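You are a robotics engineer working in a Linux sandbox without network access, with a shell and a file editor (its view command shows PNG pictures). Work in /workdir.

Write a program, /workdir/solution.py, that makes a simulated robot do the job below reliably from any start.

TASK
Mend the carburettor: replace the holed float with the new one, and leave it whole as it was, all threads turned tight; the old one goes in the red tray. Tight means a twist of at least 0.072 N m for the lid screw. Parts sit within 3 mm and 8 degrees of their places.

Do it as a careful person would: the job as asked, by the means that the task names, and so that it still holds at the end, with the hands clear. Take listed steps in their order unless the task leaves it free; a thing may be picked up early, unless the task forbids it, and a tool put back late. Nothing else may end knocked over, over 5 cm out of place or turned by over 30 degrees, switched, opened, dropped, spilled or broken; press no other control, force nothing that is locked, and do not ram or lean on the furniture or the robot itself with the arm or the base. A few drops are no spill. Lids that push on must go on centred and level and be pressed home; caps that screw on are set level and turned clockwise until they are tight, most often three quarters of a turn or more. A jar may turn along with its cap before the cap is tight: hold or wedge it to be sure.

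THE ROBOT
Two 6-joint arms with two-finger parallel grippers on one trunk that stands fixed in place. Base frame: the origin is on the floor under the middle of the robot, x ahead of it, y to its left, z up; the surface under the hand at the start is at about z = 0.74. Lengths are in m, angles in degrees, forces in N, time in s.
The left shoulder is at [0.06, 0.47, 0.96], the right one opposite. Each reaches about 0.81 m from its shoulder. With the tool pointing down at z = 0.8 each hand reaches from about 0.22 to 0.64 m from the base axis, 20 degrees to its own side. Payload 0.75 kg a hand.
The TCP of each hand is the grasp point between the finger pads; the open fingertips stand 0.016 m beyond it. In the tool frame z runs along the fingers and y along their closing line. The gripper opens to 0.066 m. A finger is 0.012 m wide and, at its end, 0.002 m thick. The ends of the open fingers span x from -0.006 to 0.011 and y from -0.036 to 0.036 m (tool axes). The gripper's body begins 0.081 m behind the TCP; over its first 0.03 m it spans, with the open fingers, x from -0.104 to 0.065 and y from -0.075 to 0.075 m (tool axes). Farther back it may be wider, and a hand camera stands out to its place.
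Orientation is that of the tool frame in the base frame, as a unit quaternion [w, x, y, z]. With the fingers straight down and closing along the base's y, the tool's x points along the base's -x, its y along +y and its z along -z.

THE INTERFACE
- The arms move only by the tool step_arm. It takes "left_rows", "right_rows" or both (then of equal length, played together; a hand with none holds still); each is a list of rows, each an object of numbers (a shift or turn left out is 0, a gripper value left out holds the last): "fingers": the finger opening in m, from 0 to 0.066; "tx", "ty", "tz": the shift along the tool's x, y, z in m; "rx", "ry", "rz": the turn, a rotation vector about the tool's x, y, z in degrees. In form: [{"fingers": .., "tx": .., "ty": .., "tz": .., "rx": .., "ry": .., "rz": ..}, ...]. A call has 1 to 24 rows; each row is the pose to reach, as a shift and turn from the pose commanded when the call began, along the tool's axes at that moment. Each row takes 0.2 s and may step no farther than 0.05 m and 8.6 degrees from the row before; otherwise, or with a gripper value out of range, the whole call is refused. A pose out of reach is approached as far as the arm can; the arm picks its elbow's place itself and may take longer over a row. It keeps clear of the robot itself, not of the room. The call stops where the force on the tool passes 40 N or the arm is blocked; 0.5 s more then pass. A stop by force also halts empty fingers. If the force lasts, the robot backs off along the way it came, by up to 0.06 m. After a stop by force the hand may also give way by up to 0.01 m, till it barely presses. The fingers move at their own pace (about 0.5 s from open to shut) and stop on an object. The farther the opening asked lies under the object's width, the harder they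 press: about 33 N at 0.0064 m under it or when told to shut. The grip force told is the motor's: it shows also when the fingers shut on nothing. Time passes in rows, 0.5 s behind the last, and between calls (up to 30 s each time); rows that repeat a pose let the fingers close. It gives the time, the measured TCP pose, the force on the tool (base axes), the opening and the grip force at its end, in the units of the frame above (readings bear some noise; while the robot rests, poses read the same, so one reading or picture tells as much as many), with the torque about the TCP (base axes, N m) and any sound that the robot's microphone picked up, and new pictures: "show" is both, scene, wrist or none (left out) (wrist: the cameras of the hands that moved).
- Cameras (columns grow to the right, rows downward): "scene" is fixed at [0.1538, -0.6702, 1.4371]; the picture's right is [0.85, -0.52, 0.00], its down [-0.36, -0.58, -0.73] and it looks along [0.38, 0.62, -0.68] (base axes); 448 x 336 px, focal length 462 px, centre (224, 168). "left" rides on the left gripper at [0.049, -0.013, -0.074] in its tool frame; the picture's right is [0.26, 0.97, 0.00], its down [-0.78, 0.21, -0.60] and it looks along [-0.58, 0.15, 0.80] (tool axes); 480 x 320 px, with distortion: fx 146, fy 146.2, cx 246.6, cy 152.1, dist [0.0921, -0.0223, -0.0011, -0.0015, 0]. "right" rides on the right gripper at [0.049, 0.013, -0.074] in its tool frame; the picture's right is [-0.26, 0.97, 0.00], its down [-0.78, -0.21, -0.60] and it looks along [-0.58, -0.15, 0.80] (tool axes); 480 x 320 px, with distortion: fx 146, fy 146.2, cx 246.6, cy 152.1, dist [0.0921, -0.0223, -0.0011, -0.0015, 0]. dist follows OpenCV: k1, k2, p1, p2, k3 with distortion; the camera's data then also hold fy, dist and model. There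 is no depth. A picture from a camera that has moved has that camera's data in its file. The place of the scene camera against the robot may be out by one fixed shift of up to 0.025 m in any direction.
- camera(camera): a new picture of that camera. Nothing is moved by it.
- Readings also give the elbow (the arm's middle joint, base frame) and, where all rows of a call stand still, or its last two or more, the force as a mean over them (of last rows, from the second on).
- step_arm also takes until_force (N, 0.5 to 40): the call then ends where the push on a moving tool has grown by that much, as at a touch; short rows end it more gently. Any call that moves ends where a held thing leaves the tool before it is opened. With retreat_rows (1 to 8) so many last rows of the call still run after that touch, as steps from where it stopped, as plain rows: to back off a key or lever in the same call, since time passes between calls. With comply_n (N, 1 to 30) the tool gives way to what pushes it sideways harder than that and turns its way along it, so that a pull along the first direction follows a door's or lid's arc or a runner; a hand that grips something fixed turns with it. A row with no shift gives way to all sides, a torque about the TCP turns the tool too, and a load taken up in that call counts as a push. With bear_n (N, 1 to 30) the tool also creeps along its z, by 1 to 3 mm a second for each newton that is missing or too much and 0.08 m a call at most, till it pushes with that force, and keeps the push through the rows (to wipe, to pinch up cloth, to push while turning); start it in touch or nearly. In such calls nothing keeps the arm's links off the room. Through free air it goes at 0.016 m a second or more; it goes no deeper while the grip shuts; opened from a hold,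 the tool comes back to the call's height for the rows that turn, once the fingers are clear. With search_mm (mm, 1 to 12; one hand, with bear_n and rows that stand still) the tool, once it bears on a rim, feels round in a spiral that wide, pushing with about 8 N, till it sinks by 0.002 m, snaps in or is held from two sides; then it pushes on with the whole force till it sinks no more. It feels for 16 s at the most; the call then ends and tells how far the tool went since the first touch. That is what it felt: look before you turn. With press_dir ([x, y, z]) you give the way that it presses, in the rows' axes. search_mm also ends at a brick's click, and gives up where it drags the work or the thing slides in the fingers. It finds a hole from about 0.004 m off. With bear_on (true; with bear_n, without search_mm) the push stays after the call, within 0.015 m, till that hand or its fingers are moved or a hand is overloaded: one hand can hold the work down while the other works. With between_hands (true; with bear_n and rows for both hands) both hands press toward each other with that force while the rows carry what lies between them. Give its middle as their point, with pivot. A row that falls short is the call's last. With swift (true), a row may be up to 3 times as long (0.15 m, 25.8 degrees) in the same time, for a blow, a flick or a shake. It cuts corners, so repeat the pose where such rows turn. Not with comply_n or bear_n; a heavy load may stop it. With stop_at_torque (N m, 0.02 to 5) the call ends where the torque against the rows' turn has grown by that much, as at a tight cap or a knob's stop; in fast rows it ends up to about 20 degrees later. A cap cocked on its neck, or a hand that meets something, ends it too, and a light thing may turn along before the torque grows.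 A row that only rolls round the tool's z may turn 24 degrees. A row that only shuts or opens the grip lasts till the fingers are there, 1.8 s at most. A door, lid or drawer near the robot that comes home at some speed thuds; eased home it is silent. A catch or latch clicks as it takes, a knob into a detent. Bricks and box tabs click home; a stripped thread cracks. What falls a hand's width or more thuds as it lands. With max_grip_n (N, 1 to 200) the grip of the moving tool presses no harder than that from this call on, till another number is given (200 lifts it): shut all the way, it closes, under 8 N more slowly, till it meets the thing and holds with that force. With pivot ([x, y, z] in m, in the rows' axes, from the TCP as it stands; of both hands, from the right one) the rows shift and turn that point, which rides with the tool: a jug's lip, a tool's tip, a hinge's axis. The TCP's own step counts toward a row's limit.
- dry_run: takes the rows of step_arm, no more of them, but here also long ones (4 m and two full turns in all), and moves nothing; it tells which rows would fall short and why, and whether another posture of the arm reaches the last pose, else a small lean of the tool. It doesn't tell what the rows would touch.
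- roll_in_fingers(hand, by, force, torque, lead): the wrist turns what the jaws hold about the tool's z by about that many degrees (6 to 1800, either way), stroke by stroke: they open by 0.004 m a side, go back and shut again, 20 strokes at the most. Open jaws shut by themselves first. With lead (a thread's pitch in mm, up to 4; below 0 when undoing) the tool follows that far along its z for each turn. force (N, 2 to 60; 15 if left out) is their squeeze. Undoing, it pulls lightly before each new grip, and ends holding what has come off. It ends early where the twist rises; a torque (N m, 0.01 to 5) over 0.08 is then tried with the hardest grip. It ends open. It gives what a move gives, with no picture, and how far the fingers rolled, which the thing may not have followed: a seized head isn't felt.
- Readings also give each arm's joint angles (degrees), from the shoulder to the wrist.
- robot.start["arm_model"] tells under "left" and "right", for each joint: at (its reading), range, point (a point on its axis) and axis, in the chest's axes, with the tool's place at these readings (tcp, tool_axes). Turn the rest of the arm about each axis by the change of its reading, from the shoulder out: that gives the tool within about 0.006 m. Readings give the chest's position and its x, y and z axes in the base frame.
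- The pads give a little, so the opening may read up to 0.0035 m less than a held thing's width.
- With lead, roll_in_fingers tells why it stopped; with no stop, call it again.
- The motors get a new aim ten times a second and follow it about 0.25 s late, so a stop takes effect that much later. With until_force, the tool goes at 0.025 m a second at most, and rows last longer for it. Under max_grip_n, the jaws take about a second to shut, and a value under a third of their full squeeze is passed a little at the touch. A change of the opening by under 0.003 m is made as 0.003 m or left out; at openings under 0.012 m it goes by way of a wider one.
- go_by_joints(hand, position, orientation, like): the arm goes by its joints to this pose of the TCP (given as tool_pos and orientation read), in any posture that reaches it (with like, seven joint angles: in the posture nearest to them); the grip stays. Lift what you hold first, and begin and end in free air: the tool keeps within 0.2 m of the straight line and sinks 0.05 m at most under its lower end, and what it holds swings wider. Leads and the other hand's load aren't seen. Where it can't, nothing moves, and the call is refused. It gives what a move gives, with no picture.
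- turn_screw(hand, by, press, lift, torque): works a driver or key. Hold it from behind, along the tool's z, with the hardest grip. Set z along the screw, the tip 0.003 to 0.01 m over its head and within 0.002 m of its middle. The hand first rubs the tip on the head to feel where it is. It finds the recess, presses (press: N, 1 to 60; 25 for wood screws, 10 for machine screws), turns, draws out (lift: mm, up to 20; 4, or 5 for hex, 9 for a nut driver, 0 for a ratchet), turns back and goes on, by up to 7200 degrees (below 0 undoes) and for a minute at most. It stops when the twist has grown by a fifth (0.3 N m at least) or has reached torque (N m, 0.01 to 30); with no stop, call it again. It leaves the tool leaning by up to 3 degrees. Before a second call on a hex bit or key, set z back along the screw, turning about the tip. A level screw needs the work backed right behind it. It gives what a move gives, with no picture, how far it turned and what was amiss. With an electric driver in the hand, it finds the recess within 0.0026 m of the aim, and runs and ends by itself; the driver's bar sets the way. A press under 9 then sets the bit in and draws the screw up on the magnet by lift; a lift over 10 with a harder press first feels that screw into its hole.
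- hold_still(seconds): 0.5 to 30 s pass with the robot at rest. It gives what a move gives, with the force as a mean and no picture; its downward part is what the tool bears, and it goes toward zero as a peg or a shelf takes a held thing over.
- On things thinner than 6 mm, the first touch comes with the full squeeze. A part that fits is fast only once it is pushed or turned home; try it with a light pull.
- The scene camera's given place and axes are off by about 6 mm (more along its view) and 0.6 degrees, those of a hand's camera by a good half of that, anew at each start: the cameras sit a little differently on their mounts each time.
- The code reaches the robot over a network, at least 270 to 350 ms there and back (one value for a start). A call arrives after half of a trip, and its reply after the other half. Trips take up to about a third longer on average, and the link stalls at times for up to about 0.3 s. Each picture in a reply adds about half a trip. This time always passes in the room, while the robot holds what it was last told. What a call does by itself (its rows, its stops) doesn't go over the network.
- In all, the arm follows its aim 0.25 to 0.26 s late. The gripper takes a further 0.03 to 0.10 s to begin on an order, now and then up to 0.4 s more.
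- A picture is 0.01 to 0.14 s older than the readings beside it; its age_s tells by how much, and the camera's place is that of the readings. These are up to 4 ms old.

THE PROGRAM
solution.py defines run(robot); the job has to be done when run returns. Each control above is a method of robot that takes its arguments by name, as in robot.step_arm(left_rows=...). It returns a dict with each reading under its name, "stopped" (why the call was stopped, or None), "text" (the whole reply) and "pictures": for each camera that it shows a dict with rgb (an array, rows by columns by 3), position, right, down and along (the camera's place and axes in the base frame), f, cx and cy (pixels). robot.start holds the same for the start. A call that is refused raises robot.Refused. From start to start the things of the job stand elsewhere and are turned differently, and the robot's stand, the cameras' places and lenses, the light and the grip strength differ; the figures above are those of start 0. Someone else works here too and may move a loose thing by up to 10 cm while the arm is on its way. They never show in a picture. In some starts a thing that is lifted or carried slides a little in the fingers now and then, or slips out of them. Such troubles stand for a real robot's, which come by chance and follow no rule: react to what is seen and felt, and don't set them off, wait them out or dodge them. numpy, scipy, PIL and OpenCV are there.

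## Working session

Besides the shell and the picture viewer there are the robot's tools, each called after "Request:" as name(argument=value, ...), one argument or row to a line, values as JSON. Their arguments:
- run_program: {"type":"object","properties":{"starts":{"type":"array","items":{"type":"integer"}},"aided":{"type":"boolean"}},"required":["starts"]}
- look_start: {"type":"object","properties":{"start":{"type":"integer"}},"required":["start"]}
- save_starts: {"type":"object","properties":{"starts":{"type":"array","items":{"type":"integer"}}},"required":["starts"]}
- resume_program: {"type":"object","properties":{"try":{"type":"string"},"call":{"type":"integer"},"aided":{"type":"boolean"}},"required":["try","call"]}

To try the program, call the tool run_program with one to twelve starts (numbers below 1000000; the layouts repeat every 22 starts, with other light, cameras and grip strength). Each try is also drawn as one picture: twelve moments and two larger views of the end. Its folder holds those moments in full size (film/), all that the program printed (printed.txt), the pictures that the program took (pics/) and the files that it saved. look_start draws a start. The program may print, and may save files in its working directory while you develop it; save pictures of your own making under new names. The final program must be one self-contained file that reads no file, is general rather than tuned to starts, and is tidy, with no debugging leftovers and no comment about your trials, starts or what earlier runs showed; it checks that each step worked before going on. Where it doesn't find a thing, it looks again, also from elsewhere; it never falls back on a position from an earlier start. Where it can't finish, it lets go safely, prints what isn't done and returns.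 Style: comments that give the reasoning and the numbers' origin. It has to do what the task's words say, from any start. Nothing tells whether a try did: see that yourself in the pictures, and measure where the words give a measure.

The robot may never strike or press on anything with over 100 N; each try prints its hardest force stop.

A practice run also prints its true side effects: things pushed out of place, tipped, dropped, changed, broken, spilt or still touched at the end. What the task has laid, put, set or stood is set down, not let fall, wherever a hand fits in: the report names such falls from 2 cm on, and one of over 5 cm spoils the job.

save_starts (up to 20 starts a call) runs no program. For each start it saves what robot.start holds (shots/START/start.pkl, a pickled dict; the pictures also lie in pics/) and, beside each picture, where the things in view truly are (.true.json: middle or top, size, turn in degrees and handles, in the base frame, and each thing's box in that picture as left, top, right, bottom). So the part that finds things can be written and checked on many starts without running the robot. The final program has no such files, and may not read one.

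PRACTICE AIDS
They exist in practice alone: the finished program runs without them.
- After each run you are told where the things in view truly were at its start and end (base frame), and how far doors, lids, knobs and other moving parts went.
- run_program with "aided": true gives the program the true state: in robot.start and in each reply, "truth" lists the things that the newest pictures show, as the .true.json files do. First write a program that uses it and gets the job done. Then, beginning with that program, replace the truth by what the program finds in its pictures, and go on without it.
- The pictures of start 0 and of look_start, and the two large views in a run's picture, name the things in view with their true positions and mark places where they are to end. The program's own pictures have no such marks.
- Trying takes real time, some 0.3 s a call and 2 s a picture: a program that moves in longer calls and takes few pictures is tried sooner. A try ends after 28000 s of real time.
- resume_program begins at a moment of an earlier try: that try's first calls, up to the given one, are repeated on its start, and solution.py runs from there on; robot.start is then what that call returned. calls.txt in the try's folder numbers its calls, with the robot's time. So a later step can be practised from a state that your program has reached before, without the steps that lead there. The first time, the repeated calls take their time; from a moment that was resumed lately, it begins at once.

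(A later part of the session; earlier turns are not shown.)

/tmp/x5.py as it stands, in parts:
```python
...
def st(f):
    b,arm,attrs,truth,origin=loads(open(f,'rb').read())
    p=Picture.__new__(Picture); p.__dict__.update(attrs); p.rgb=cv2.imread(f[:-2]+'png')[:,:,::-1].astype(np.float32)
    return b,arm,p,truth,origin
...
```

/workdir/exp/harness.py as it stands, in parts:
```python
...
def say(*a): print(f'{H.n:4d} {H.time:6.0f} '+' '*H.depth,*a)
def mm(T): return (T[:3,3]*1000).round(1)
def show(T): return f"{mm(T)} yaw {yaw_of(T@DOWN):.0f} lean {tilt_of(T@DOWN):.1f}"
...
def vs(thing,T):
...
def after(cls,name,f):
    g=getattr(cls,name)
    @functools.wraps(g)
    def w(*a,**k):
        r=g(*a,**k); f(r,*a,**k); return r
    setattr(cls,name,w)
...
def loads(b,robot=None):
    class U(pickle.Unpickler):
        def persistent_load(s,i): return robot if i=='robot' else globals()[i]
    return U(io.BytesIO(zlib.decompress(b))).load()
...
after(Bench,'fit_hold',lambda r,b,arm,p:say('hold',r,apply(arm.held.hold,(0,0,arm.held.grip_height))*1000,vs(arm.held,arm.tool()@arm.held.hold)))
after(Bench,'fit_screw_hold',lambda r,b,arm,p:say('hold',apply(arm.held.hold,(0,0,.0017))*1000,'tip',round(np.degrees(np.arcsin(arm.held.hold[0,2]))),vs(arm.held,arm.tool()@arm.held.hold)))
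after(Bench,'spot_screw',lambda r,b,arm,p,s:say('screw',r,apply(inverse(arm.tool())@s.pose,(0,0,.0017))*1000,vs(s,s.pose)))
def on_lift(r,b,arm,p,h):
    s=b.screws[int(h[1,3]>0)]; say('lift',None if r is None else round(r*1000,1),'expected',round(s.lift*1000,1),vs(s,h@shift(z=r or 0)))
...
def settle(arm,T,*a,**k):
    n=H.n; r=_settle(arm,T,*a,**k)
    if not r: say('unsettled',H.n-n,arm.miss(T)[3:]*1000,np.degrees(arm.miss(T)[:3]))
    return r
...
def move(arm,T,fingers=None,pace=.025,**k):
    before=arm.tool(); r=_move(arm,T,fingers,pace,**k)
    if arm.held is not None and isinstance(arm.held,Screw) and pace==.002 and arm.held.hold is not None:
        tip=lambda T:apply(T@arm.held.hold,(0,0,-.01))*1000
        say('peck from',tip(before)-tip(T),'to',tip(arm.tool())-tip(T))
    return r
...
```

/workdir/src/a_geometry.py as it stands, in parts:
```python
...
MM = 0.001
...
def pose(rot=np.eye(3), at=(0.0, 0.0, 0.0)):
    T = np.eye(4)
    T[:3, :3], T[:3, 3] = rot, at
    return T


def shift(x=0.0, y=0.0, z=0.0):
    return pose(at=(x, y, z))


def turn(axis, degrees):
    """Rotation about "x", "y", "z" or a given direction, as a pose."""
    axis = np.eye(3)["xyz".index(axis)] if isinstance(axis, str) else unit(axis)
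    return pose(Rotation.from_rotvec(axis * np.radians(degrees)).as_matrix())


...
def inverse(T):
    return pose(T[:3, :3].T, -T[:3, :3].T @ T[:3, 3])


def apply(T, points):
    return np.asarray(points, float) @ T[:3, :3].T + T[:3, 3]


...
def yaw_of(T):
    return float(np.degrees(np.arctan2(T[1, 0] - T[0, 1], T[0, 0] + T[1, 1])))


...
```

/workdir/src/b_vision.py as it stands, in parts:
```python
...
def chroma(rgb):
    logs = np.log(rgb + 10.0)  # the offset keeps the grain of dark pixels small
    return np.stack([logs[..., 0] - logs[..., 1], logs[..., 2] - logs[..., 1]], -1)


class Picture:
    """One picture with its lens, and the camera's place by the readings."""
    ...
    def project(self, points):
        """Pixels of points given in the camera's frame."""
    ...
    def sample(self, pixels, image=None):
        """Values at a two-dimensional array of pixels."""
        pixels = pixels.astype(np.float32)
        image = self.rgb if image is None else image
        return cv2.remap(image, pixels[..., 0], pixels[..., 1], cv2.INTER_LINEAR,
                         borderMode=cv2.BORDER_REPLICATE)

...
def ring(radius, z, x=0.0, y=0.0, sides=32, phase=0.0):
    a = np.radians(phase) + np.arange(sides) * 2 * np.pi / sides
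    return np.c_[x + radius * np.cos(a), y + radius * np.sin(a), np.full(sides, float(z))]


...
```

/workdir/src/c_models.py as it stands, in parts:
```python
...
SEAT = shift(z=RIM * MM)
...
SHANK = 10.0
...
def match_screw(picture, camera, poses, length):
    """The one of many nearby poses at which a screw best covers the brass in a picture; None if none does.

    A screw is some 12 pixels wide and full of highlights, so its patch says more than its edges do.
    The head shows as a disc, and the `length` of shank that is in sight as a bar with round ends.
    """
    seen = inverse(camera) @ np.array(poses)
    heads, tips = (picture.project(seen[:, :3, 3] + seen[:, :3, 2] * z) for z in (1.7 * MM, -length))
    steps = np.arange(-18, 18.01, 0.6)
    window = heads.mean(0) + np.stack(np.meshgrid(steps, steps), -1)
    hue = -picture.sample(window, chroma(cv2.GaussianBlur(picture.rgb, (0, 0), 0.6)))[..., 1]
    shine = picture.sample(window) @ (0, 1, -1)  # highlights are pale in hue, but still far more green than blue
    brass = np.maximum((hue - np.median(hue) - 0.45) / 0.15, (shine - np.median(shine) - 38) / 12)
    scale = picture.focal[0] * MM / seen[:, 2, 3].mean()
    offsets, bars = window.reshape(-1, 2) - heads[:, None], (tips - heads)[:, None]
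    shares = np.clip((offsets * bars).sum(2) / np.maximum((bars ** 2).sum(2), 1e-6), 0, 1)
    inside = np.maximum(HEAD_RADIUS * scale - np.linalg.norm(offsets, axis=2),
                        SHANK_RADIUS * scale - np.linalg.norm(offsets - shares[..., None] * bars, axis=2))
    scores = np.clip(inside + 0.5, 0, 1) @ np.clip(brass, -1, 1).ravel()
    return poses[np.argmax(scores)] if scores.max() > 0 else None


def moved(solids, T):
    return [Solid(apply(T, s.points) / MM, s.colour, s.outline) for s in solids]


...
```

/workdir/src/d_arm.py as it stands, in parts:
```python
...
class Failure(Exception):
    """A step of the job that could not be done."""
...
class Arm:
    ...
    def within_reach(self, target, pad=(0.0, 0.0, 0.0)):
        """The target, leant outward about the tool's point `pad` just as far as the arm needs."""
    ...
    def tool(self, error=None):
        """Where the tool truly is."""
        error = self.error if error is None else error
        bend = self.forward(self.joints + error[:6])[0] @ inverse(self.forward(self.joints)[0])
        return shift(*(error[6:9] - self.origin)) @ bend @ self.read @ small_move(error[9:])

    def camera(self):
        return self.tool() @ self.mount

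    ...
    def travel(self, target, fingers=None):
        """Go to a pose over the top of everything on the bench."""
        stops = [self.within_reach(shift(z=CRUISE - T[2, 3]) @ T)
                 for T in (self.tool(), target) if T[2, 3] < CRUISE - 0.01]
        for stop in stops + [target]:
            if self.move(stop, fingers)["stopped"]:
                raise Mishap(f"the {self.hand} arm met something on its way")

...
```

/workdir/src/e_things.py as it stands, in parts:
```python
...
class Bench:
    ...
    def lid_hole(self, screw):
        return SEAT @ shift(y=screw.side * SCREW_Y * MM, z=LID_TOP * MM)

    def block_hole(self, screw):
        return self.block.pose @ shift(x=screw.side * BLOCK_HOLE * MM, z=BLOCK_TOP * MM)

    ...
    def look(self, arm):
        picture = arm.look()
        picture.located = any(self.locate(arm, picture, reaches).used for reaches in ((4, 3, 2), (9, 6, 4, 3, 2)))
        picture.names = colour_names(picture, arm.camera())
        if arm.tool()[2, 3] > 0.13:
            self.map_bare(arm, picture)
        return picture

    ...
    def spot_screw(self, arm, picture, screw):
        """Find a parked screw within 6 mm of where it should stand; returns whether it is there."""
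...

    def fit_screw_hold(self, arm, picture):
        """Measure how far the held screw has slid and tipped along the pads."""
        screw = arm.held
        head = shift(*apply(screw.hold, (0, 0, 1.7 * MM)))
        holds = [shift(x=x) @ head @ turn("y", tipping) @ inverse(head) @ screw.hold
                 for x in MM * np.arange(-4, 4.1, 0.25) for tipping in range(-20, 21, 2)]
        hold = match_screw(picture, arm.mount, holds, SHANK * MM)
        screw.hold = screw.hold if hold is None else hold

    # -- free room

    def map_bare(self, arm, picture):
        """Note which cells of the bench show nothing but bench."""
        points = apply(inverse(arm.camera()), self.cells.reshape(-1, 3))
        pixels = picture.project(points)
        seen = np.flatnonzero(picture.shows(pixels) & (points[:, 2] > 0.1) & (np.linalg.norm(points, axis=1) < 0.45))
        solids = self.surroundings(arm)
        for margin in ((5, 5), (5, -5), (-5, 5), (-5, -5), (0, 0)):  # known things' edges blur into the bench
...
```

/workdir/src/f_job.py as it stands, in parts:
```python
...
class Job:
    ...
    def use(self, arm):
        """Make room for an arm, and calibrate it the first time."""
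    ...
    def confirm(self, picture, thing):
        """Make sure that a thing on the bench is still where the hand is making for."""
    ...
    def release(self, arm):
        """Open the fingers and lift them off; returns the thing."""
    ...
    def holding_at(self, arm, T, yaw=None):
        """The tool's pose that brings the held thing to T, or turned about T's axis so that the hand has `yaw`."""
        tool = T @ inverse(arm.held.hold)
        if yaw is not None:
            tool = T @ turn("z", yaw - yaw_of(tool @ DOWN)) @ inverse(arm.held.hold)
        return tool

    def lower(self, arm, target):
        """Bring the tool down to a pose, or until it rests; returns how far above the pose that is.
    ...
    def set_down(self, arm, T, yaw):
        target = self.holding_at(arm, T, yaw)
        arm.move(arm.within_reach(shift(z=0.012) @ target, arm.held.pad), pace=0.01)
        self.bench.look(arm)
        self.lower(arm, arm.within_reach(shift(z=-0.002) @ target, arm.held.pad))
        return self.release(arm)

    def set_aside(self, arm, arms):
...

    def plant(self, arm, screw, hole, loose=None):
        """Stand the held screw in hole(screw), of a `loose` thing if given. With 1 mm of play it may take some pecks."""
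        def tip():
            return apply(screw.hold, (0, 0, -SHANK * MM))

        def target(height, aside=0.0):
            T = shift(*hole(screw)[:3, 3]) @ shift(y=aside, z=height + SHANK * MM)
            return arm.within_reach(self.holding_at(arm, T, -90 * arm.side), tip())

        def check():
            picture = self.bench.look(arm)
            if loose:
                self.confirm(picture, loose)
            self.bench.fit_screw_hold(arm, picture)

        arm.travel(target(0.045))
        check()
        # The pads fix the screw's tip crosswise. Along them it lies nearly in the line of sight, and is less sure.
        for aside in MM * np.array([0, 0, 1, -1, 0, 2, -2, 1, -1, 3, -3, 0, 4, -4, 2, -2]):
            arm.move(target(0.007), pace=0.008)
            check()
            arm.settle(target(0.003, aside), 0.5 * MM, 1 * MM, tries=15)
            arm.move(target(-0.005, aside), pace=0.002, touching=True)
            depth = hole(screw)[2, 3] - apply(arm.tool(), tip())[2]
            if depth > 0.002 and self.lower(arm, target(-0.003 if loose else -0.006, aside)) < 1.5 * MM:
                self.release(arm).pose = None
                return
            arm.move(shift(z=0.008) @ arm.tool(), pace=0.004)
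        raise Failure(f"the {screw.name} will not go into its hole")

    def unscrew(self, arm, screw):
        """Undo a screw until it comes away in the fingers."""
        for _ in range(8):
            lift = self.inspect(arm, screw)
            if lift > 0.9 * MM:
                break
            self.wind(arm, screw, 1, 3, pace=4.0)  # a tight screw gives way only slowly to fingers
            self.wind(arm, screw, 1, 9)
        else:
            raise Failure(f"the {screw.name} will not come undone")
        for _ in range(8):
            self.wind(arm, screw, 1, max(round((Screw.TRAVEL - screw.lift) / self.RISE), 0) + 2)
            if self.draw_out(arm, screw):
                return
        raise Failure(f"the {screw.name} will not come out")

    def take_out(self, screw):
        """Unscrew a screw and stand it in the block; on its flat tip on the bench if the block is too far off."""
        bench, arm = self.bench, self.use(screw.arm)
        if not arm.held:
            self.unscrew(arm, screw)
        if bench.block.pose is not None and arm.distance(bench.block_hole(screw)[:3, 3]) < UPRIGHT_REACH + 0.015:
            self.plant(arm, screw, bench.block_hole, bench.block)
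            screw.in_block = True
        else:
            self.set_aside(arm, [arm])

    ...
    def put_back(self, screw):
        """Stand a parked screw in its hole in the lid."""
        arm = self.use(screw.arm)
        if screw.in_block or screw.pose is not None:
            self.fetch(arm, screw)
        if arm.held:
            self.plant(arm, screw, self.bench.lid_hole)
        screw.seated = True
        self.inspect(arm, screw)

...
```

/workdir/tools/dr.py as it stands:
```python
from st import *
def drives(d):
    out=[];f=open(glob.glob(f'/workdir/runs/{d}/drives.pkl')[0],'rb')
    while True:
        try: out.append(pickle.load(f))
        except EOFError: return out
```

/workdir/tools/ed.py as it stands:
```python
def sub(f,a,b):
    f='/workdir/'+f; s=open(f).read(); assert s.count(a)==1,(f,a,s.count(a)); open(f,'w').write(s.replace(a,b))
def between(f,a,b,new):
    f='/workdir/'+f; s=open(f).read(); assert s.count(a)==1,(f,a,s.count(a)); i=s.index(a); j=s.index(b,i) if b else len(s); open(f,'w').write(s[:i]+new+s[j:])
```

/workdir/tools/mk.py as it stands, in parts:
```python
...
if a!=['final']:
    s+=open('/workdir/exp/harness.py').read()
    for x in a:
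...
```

```bash
cd /workdir; cat > /tmp/x8.py <<'E'
exec(open('/tmp/x5.py').read().split('def fit_held')[0])
for d in ('054_start1','054_start9'):
    last=None; out=[]
    for f in sorted(glob.glob(f'/workdir/runs/{d}/p*.st')):
        b,arm,attrs,truth,origin=loads(open(f,'rb').read())
        y=[t['yaw'] for t in truth if t['name']=='float chamber lid' and 'centre' in t]
        if y and y!=last: out.append((int(f[-7:-3]),y[0])); last=y
    print(d,out)
ims=[]
for d,n in (('054_start19',323),('054_start19',331),('054_start2',372),('054_start2',359),('054_start2',613),('054_start1',214),('054_start1',216)):
    im=cv2.imread(f'runs/{d}/p{n:04d}.png'); ims.append(cv2.resize(im[105:165,215:275],None,fx=4,fy=4,interpolation=cv2.INTER_CUBIC))
cv2.imwrite('view/a.png',np.hstack(ims))
E
./py /tmp/x8.py; grep "=====\|peck\|hold\|lowered\|draw" runs/054_start1/printed.txt | awk '$1>320' | cut -c1-150 | head -50;  grep "=====\|peck\|hold\|lowered\|draw" runs/054_start9/printed.txt | awk '$1>180' | cut -c1-150 | head -60
```

```text
054_start1 [(11, -90.0), (149, -89.0), (193, -90.0), (236, -88.0), (260, -91.0), (308, -89.0), (332, -94.0), (359, -92.0), (382, -88.0), (391, -85.0), (440, -80.0), (547, -79.0), (580, -73.0)]
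054_start9 [(11, -90.0), (150, -92.0), (180, -91.0), (290, -89.0), (300, -91.0), (391, -92.0), (401, -96.0), (460, -99.0), (468, -100.0), (479, -99.0), (533, -100.0), (570, -98.0), (582, -99.0), (600, -100.0)]
 324    640  lowered -0.7 miss [ 1.6  1.  -0.7] fz 2.3
 328    649  draw True 0.0078 [ -0.9 -28.  105.7] yaw 130 lean 0.7
 332    656   hold [ 1.8  0.  10.8] tip 0 right screw est [  -6.4 -143.7   65.3] y-20 t0 ERR [-0.4  0.3 -0.7] true y-72 t3
 334    660   hold [ 1.8  0.  10.8] tip 0 right screw est [  -1.8 -141.5   27.6] y-20 t0 ERR [-0.8 -0.5 -0.4] true y-72 t3
 337    665   peck from [-0.3  0.3  7.3] to [-0.9  0.4 -0.4]
 338    667   lowered -3.2 miss [ 0.8 -0.1 -3.2] fz 1.4
 341    672  ===== 7 cycle back
 357    699   hold [ 3.4  0.  13. ] tip 0 left screw est [ -1.4  30.7 107.2] y-79 t1 ERR [ 0.6 -0.3  0.2] true y-43 t1
 359    702   hold [ 3.2  0.  13. ] tip 12 left screw est [ 0.4 31.8 71.2] y-80 t11 ERR [0.4 0.8 1.2] true y-43 t0
 375    726   peck from [ 0.4  1.1 18.3] to [ 1.5  0.4 -0.6]
 376    728   lowered 0.5 miss [0.6 1.4 0.4] fz 2.8
 382    736  ===== 8 cycle out
 387    748  draw True 0.008 [ -3.7  33.  105.3] yaw 130 lean 0.4
 391    755   hold [ 3.1  0.  10.7] tip -4 left screw est [  -0.2 -180.9   62.5] y-20 t4 ERR [-1.2  0.1 -0.5] true y-2 t2
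 393    759   hold [ 3.3  0.  10.7] tip 2 left screw est [  -0.4 -179.1   24.6] y-20 t6 ERR [-0.4 -0.1  0.6] true y-2 t3
 399    768   peck from [ 0.3 -0.6  8.5] to [-0.1  0.4 -1.2]
 400    770   lowered -2.2 miss [ 1.   1.4 -2.2] fz 0.8
 403    775  ===== 9 cycle back
 429    812   hold [ 2.3  0.  13.8] tip 0 right screw est [ -0.5 -30.  121.5] y-77 t0 ERR [-0.5  0.   1.5] true y-70 t4
 431    815   hold [ 2.3  0.  13.8] tip -2 right screw est [  2.2 -30.8  84.5] y-77 t2 ERR [-0.8 -0.8  0.5] true y-71 t4
 434    821   peck from [0.3 0.2 7.5] to [1.  0.7 1.9]
 437    827   lowered 2.9 miss [1.3 3.  2.8] fz 10.1
 440    830   hold [ 2.3  0.  13.8] tip -2 right screw est [ -1.5 -31.6  86.2] y-76 t0 ERR [-0.5 -0.6  0.2] true y-70 t1
 449    844   peck from [-0.3 -0.2  8.1] to [ 0.7 -0.2  6.1]
 452    847   hold [ 2.5  0.  13.8] tip 0 right screw est [  0.4 -30.5  86.2] y-77 t2 ERR [-0.6 -0.5  0.2] true y-71 t1
 458    857   peck from [0.  0.  8.2] to [1.3 1.4 5.9]
 461    860   hold [ 2.3  0.  13.8] tip 0 right screw est [ -1.7 -31.2  82.1] y-77 t0 ERR [ 0.3 -0.2  0.1] true y-71 t3
 468    871   peck from [ 0.3 -0.2  7.9] to [-0.3  0.2  5.8]
 471    874   hold [ 2.3  0.  13.8] tip -2 right screw est [  1.  -30.6  85.7] y-77 t2 ERR [ 0.  -0.6 -0.3] true y-71 t3
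 487    896   peck from [-0.2  0.8  9. ] to [0.8 0.7 5.9]
 490    899   hold [ 2.5  0.  13.8] tip 0 right screw est [  1.5 -30.7  89.5] y-76 t2 ERR [-0.5 -0.7 -0.5] true y-70 t1
 494    907   peck from [0.4 0.  8.7] to [0.8 0.  5.8]
 497    910   hold [ 2.5  0.  13.8] tip 0 right screw est [  0.9 -28.9  84.7] y-77 t0 ERR [-0.1  0.1 -0.3] true y-71 t3
 501    917   peck from [-0.3  0.4  7.3] to [1.1 0.9 5.9]
 504    921   hold [ 2.3  0.  13.8] tip 0 right screw est [  1.6 -30.1  86.7] y-77 t0 ERR [-0.4 -0.1 -0.3] true y-71 t3
 513    934   peck from [0.3 0.4 8.2] to [0.5 1.1 5.7]
 516    937   hold [ 2.3  0.  13.8] tip 0 right screw est [ -1.6 -31.3  79.9] y-77 t0 ERR [-0.6 -0.3 -0.1] true y-71 t3
 519    943   peck from [0.2 0.5 7.3] to [ 1.  -0.1  5.8]
 522    946   hold [ 2.5  0.  13.8] tip 0 right screw est [  0.4 -32.4  86.7] y-77 t0 ERR [-0.6 -0.4 -0.3] true y-71 t3
 537    966   peck from [0.3 0.1 8. ] to [1.3 1.7 5.7]
 540    970   hold [ 2.3  0.  13.8] tip 0 right screw est [  1.1 -29.5  79.4] y-77 t0 ERR [ 0.1  0.5 -0.6] true y-71 t3
 544    977   peck from [ 0.2 -0.6  7.4] to [2.3 0.4 6. ]
 547    980   hold [ 2.3  0.  13.8] tip -2 right screw est [  1.3 -31.2  86.6] y-77 t2 ERR [-0.7 -0.2 -0.4] true y-71 t3
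 550    986   peck from [0.2 0.2 8.4] to [0.8 1.4 5.9]
 553    990   hold [ 2.3  0.  13.8] tip -2 right screw est [ -0.3 -30.9  84.7] y-77 t0 ERR [-0.3  0.1 -0.3] true y-71 t1
 569   1011   peck from [0.1 1.2 8.6] to [-0.2  0.8  6. ]
 572   1015   hold [ 2.3  0.  13.8] tip 0 right screw est [  1.4 -30.4  85.5] y-77 t2 ERR [-0.6 -0.4 -0.5] true y-71 t1
 575   1020   peck from [-0.1 -0.1  8.9] to [-0.3  0.1  1.6]
 577   1024   lowered 2.8 miss [1.1 1.2 2.7] fz 9.8
 580   1028   hold [ 2.3  0.  13.8] tip -2 right screw est [ -0.3 -31.   81.5] y-76 t2 ERR [-0.3  0.  -0.5] true y-71 t3
 182    425   lowered 0.1 miss [ 1.3 -0.2  0.1] fz 2.5
 190    444  draw True 0.0078 [ -0.5  34.1 110.3] yaw 129 lean 0.2
 194    451   hold [ 2.8  0.  10.5] tip -2 left screw est [  74.5 -153.1   64.8] y-19 t2 ERR [-0.5 -1.1 -2.2] true y172 t1
 196    454   hold [ 3.1  0.  10.5] tip 2 left screw est [  72.6 -153.3   22.6] y-19 t4 ERR [-0.4 -0.3 -2.4] true y172 t2
 212    476   peck from [-1.7 -0.7  6.3] to [-2.6 -0.8  3. ]
 215    479   hold [ 2.8  0.  10.5] tip 0 left screw est [  72.8 -152.9   20.7] y-19 t2 ERR [-0.2 -0.9 -2.3] true y172 t2
 231    501   peck from [ 1.9  0.8 11.2] to [-1.  -0.3 -2.9]
 232    502   lowered -4.2 miss [ 0.2  1.8 -4.2] fz -3.1
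 235    508  ===== 3 cycle back
 269    555   hold [ 3.7  0.  13.7] tip 0 left screw est [ -1.1  28.7 116.9] y-82 t1 ERR [ 0.9 -1.3  0.9] true y171 t3
 271    559   hold [ 3.7  0.  13.7] tip -2 left screw est [ 0.8 31.7 79. ] y-83 t2 ERR [ 0.8 -1.3  1. ] true y171 t3
 283    576   peck from [-0.2 -0.4  8.6] to [ 0.4 -1.   0.5]
 284    578   lowered 1.4 miss [-0.9  0.6  1.4] fz 8.0
 290    586  ===== 4 cycle out
 292    591  lowered -1.9 miss [-0.3  0.2 -1.9] fz 2.7
 296    600  draw True 0.0078 [ -1.5  32.3 102. ] yaw 128 lean 0.7
 300    607   hold [ 2.1  0.  10.6] tip -4 left screw est [  80.5 -150.4   67.6] y-18 t4 ERR [ 0.5 -1.4 -1.4] true y137 t1
 302    610   hold [ 2.3  0.  10.6] tip 4 left screw est [  76.8 -150.3   26.2] y-18 t8 ERR [-0.2 -0.3 -1.8] true y136 t4
 315    629   peck from [ 0.4 -0.3  8.3] to [3.1 1.3 9.4]
 318    633   hold [ 2.1  0.  10.6] tip 0 left screw est [  80.1 -150.9   30.2] y-18 t4 ERR [-0.9 -0.9 -1.8] true y136 t4
 333    653   peck from [ 0.3 -0.1  7. ] to [3.1 1.  7.7]
 336    657   hold [ 2.1  0.  10.6] tip 0 left screw est [  79.5 -151.3   30.2] y-18 t1 ERR [-0.5 -0.3 -1.8] true y137 t1
 344    669   peck from [0.2 0.  7.3] to [-0.8 -0.3 -0.1]
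 345    671   lowered -3.0 miss [-0.7 -0.2 -3. ] fz 0.9
 348    676  ===== 5 cycle back
 376    715   hold [ 3.1  0.  13.2] tip 0 right screw est [  0.6 -29.3 124.4] y-82 t1 ERR [ 0.6 -0.3  0.4] true y22 t1
 378    719   hold [ 3.3  0.  13.2] tip -2 right screw est [ -2.9 -32.1  80.3] y-83 t2 ERR [ 0.1 -1.1  0.3] true y21 t0
 384    728   peck from [-0.1 -0.   8.2] to [-1.8 -0.7  2.5]
 385    730   lowered 0.5 miss [-0.7  0.2  0.5] fz 1.8
 391    739  ===== 6 cycle out
 393    743  lowered -1.8 miss [-0.1 -1.7 -1.8] fz 4.2
 397    752  draw True 0.0078 [ -5.2 -29.  101.3] yaw 127 lean 1.3
 401    759   hold [ 4.   0.  10.7] tip -4 right screw est [  74.4 -117.    62.3] y-18 t4 ERR [ 0.4 -1.  -1.7] true y2 t1
 403    762   hold [ 4.   0.  10.7] tip 0 right screw est [  71.1 -115.3   19.7] y-18 t3 ERR [-0.9 -1.3 -2.3] true y1 t4
 419    784   peck from [-1.2 -0.9  5.6] to [-3.5 -1.3 -2.1]
 420    786   lowered -4.7 miss [-0.9 -2.  -4.7] fz 0.5
 423    790  ===== 7 cycle back
 439    817   hold [ 3.4  0.  12.8] tip 0 left screw est [  1.4  29.4 123.1] y-82 t0 ERR [ 0.4 -0.6  0.1] true y136 t2
 441    820   hold [ 3.6  0.  12.8] tip 2 left screw est [ 1.3 30.2 83.1] y-82 t2 ERR [ 0.3 -0.8  0.1] true y136 t2
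 457    842   peck from [-0.9 -0.   8.2] to [0.2 0.5 6.7]
 460    846   hold [ 3.6  0.  12.8] tip 4 left screw est [-0.9 31.4 82. ] y-82 t2 ERR [ 0.1 -0.6  0. ] true y135 t4
 465    854   peck from [-0.4  0.1  7. ] to [1.  1.  6.6]
 468    857   hold [ 3.6  0.  12.8] tip 2 left screw est [ 0.5 32.4 81.6] y-82 t2 ERR [ 0.5 -0.6  0.6] true y135 t7
 476    869   peck from [-0.6  0.2  8.4] to [1.  1.1 6.6]
 479    872   hold [ 3.6  0.  12.8] tip 2 left screw est [ 0.9 31.9 83.9] y-82 t0 ERR [-0.1 -0.1 -0.1] true y136 t5
 489    886   peck from [-0.1 -0.3  7.3] to [1.2 0.8 6.2]
 492    890   hold [ 3.4  0.  12.8] tip 2 left screw est [ 2.3 31.7 87.8] y-82 t1 ERR [ 0.3 -0.3 -0.2] true y135 t5
 499    901   peck from [-0.3 -0.1  7.9] to [0.2 0.7 6.3]
 502    904   hold [ 3.6  0.  12.8] tip 2 left screw est [-2.4 28.3 79.4] y-82 t1 ERR [ 0.6 -0.7  0.4] true y136 t6
 509    915   peck from [0.5 0.1 8.2] to [1.  0.4 6.1]
 512    918   hold [ 3.4  0.  12.8] tip 2 left screw est [ 0.9 32.3 84.3] y-82 t1 ERR [-0.1  0.3  0.3] true y135 t5
 523    934   peck from [0.2 0.2 8.6] to [0.7 1.7 6.3]
 526    937   hold [ 3.4  0.  12.8] tip 0 left screw est [ 1.8 32.7 89.8] y-82 t1 ERR [-0.2 -0.3 -0.2] true y135 t4
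 530    944   peck from [-0.  -0.3  7.9] to [1.2 1.  6.2]
 533    948   hold [ 3.4  0.  12.8] tip 2 left screw est [-1.6 30.3 85.3] y-82 t2 ERR [0.4 0.3 0.3] true y136 t4
 549    970   peck from [-0.2 -0.1  6.6] to [0.1 0.1 6.3]
 552    973   hold [ 3.4  0.  12.8] tip 2 left screw est [ 0.9 31.5 86.3] y-82 t0 ERR [-0.1 -0.5  0.3] true y136 t5
 567    993   peck from [-0.1 -0.3  7.4] to [0.9 0.6 6.1]
 570    997   hold [ 3.4  0.  12.8] tip 2 left screw est [ 0.7 33.2 84.4] y-82 t1 ERR [-0.3  0.2 -0.6] true y136 t5
 579   1010   peck from [-0.2  0.3  8. ] to [0.7 0.8 6.2]
```

View /workdir/view/a.png

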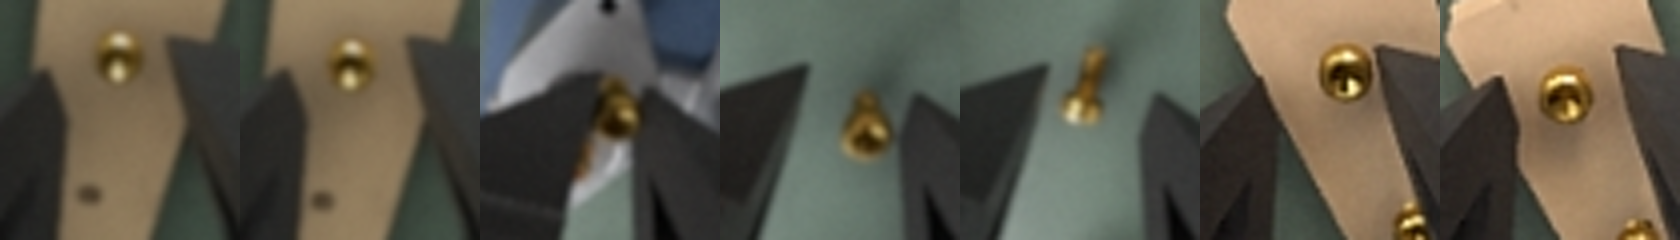

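```bash
cd /workdir; cat > /tmp/x9.py <<'E'
exec(open('/tmp/x5.py').read().split('def fit_held')[0])
import re,pickle
cases=[]
for d in sorted(glob.glob('/workdir/runs/05[2-4]*')+glob.glob('/workdir/runs/048*')):
    seen={}
    for f in sorted(glob.glob(d+'/p*.st')):
        try: b,arm,p,truth,origin=st(f)
        except Exception: continue
        if origin is None or arm.held or arm.tool()[2,3]>.11: continue
        cam=arm.camera(); tip=apply(arm.tool(),(.003,0,.016))
        near=[t for t in truth if t['name']=='lid screw' and 'centre' in t and np.linalg.norm((np.array(t['centre'])-origin-tip)[:2])<.008 and abs((np.array(t['centre'])-origin-tip)[2])<.03]
        if near:
            c=np.array(near[0]['centre'])-origin+(0,0,.0027); kind='lid' if c[2]>.05 else 'block' if c[2]>.0125 else 'bench'
            if near[0]['tilt']>5: continue
        elif np.linalg.norm(np.abs(tip[:2])-(0,.031))<.005 and tip[2]>.07 and b.lid.seated: c=np.array([0,.031*np.sign(tip[1]),.07]); kind='none'
        else: continue
        k=(kind,arm.hand); seen[k]=seen.get(k,0)+1
        if seen[k]<=3: cases.append((os.path.basename(d),f[-7:-3],kind,arm.hand,p.__dict__,cam,c))
pickle.dump(cases,open('/tmp/cases.pkl','wb'))
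for d,n,kind,hand,pd,cam,c in cases:
    p=Picture.__new__(Picture); p.__dict__=pd
    px=p.project(apply(inverse(cam),c+(0,0,.0017))[None])[0]
    steps=np.arange(-18,18.01,.6); w=px+np.stack(np.meshgrid(steps,steps),-1)
    hue=-p.sample(w,chroma(cv2.GaussianBlur(p.rgb,(0,0),.6)))[...,1]; shine=p.sample(w)@(0,1,-1)
    print(d,n,kind,hand[0],'hue',(np.percentile(hue,[25,50,75,85,95,99])*100).astype(int),'shine',np.percentile(shine,[25,50,75,85,95,99]).astype(int))
E
./py /tmp/x9.py | sort -k3,3 -s | awk '{k=$1$3$4; if(!(k in s)){s[k]=1; print}}'
```

```text
054_start19 0251 bench l hue [11 11 12 17 66 97] shine [12 14 15 17 46 54]
054_start2 0355 bench l hue [ 8  9  9 13 52 78] shine [10 11 13 14 45 56]
048_start18 0617 block r hue [10 19 20 21 50 93] shine [ 6 21 26 28 40 55]
048_start44 0470 block r hue [ 21  25  26  28  63 102] shine [15 23 26 28 40 50]
052_start1 0372 block r hue [ 21  23  24  26  57 105] shine [24 36 39 40 53 66]
052_start19 0384 block l hue [ 16  24  25  26  75 111] shine [14 34 39 41 51 59]
052_start7 0385 block r hue [ 17  18  19  22  57 102] shine [16 25 27 27 41 54]
054_start1 0210 block r hue [ 22  23  24  26  59 108] shine [31 35 37 38 51 68]
054_start19 0307 block r hue [24 25 26 28 49 79] shine [25 28 31 33 45 59]
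054_start9 0241 block r hue [ 22  23  24  26  60 107] shine [39 42 44 46 70 89]
048_start1 0028 lid r hue [ -6  -1   1   5  54 106] shine [-6 -1  0  4 45 63]
048_start18 0028 lid r hue [-14  -5  -3   0  44  96] shine [-16  -5  -2   0  44  60]
048_start44 0028 lid r hue [ -8   0   4   9  57 106] shine [-6  0  2  6 35 46]
052_start1 0028 lid r hue [ -8  -2   0   3  52 110] shine [-9 -2  0  2 46 61]
052_start19 0056 lid r hue [-5  1  3 12 53 93] shine [-6  1  2 11 47 58]
052_start19 0170 lid l hue [-17   1   3   5  53  86] shine [-11   1   3   4  38  52]
052_start7 0040 lid r hue [-14  -5   0   2  50  96] shine [-13  -5   0   1  40  52]
053_start15 0040 lid r hue [ -4   0   3   6  57 111] shine [-5  0  2  4 44 63]
053_start2 0049 lid l hue [ 0  4  8  8 52 85] shine [ 0  4 11 12 31 43]
053_start4 0028 lid r hue [-11  -3   0   2  44 100] shine [-11  -3   0   1  39  52]
053_start9 0028 lid r hue [ -4   0   5   7  52 102] shine [-6  0  5  9 64 85]
054_start1 0028 lid r hue [-14  -2   0   2  50 116] shine [-15  -3   0   1  42  65]
054_start19 0028 lid r hue [-6  1  3 10 48 92] shine [-6  1  2  7 42 56]
054_start19 0136 lid l hue [-17   1   3   6  61 107] shine [-14   1   3   6  47  63]
054_start2 0049 lid l hue [ 0  2  8  8 38 67] shine [ 0  1 11 12 29 42]
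054_start9 0028 lid r hue [ -5   0   5   6  48 107] shine [-7  0  4  9 57 73]
053_start15 0264 none r hue [ 0  0  5 10 11 12] shine [0 0 3 7 8 9]
053_start4 0356 none r hue [-6 -3 -2 -1  0  0] shine [-7 -3 -1  0  0  0]
054_start2 0654 none l hue [-1  1  7  8  8  9] shine [-2  0  9 10 10 11]
```

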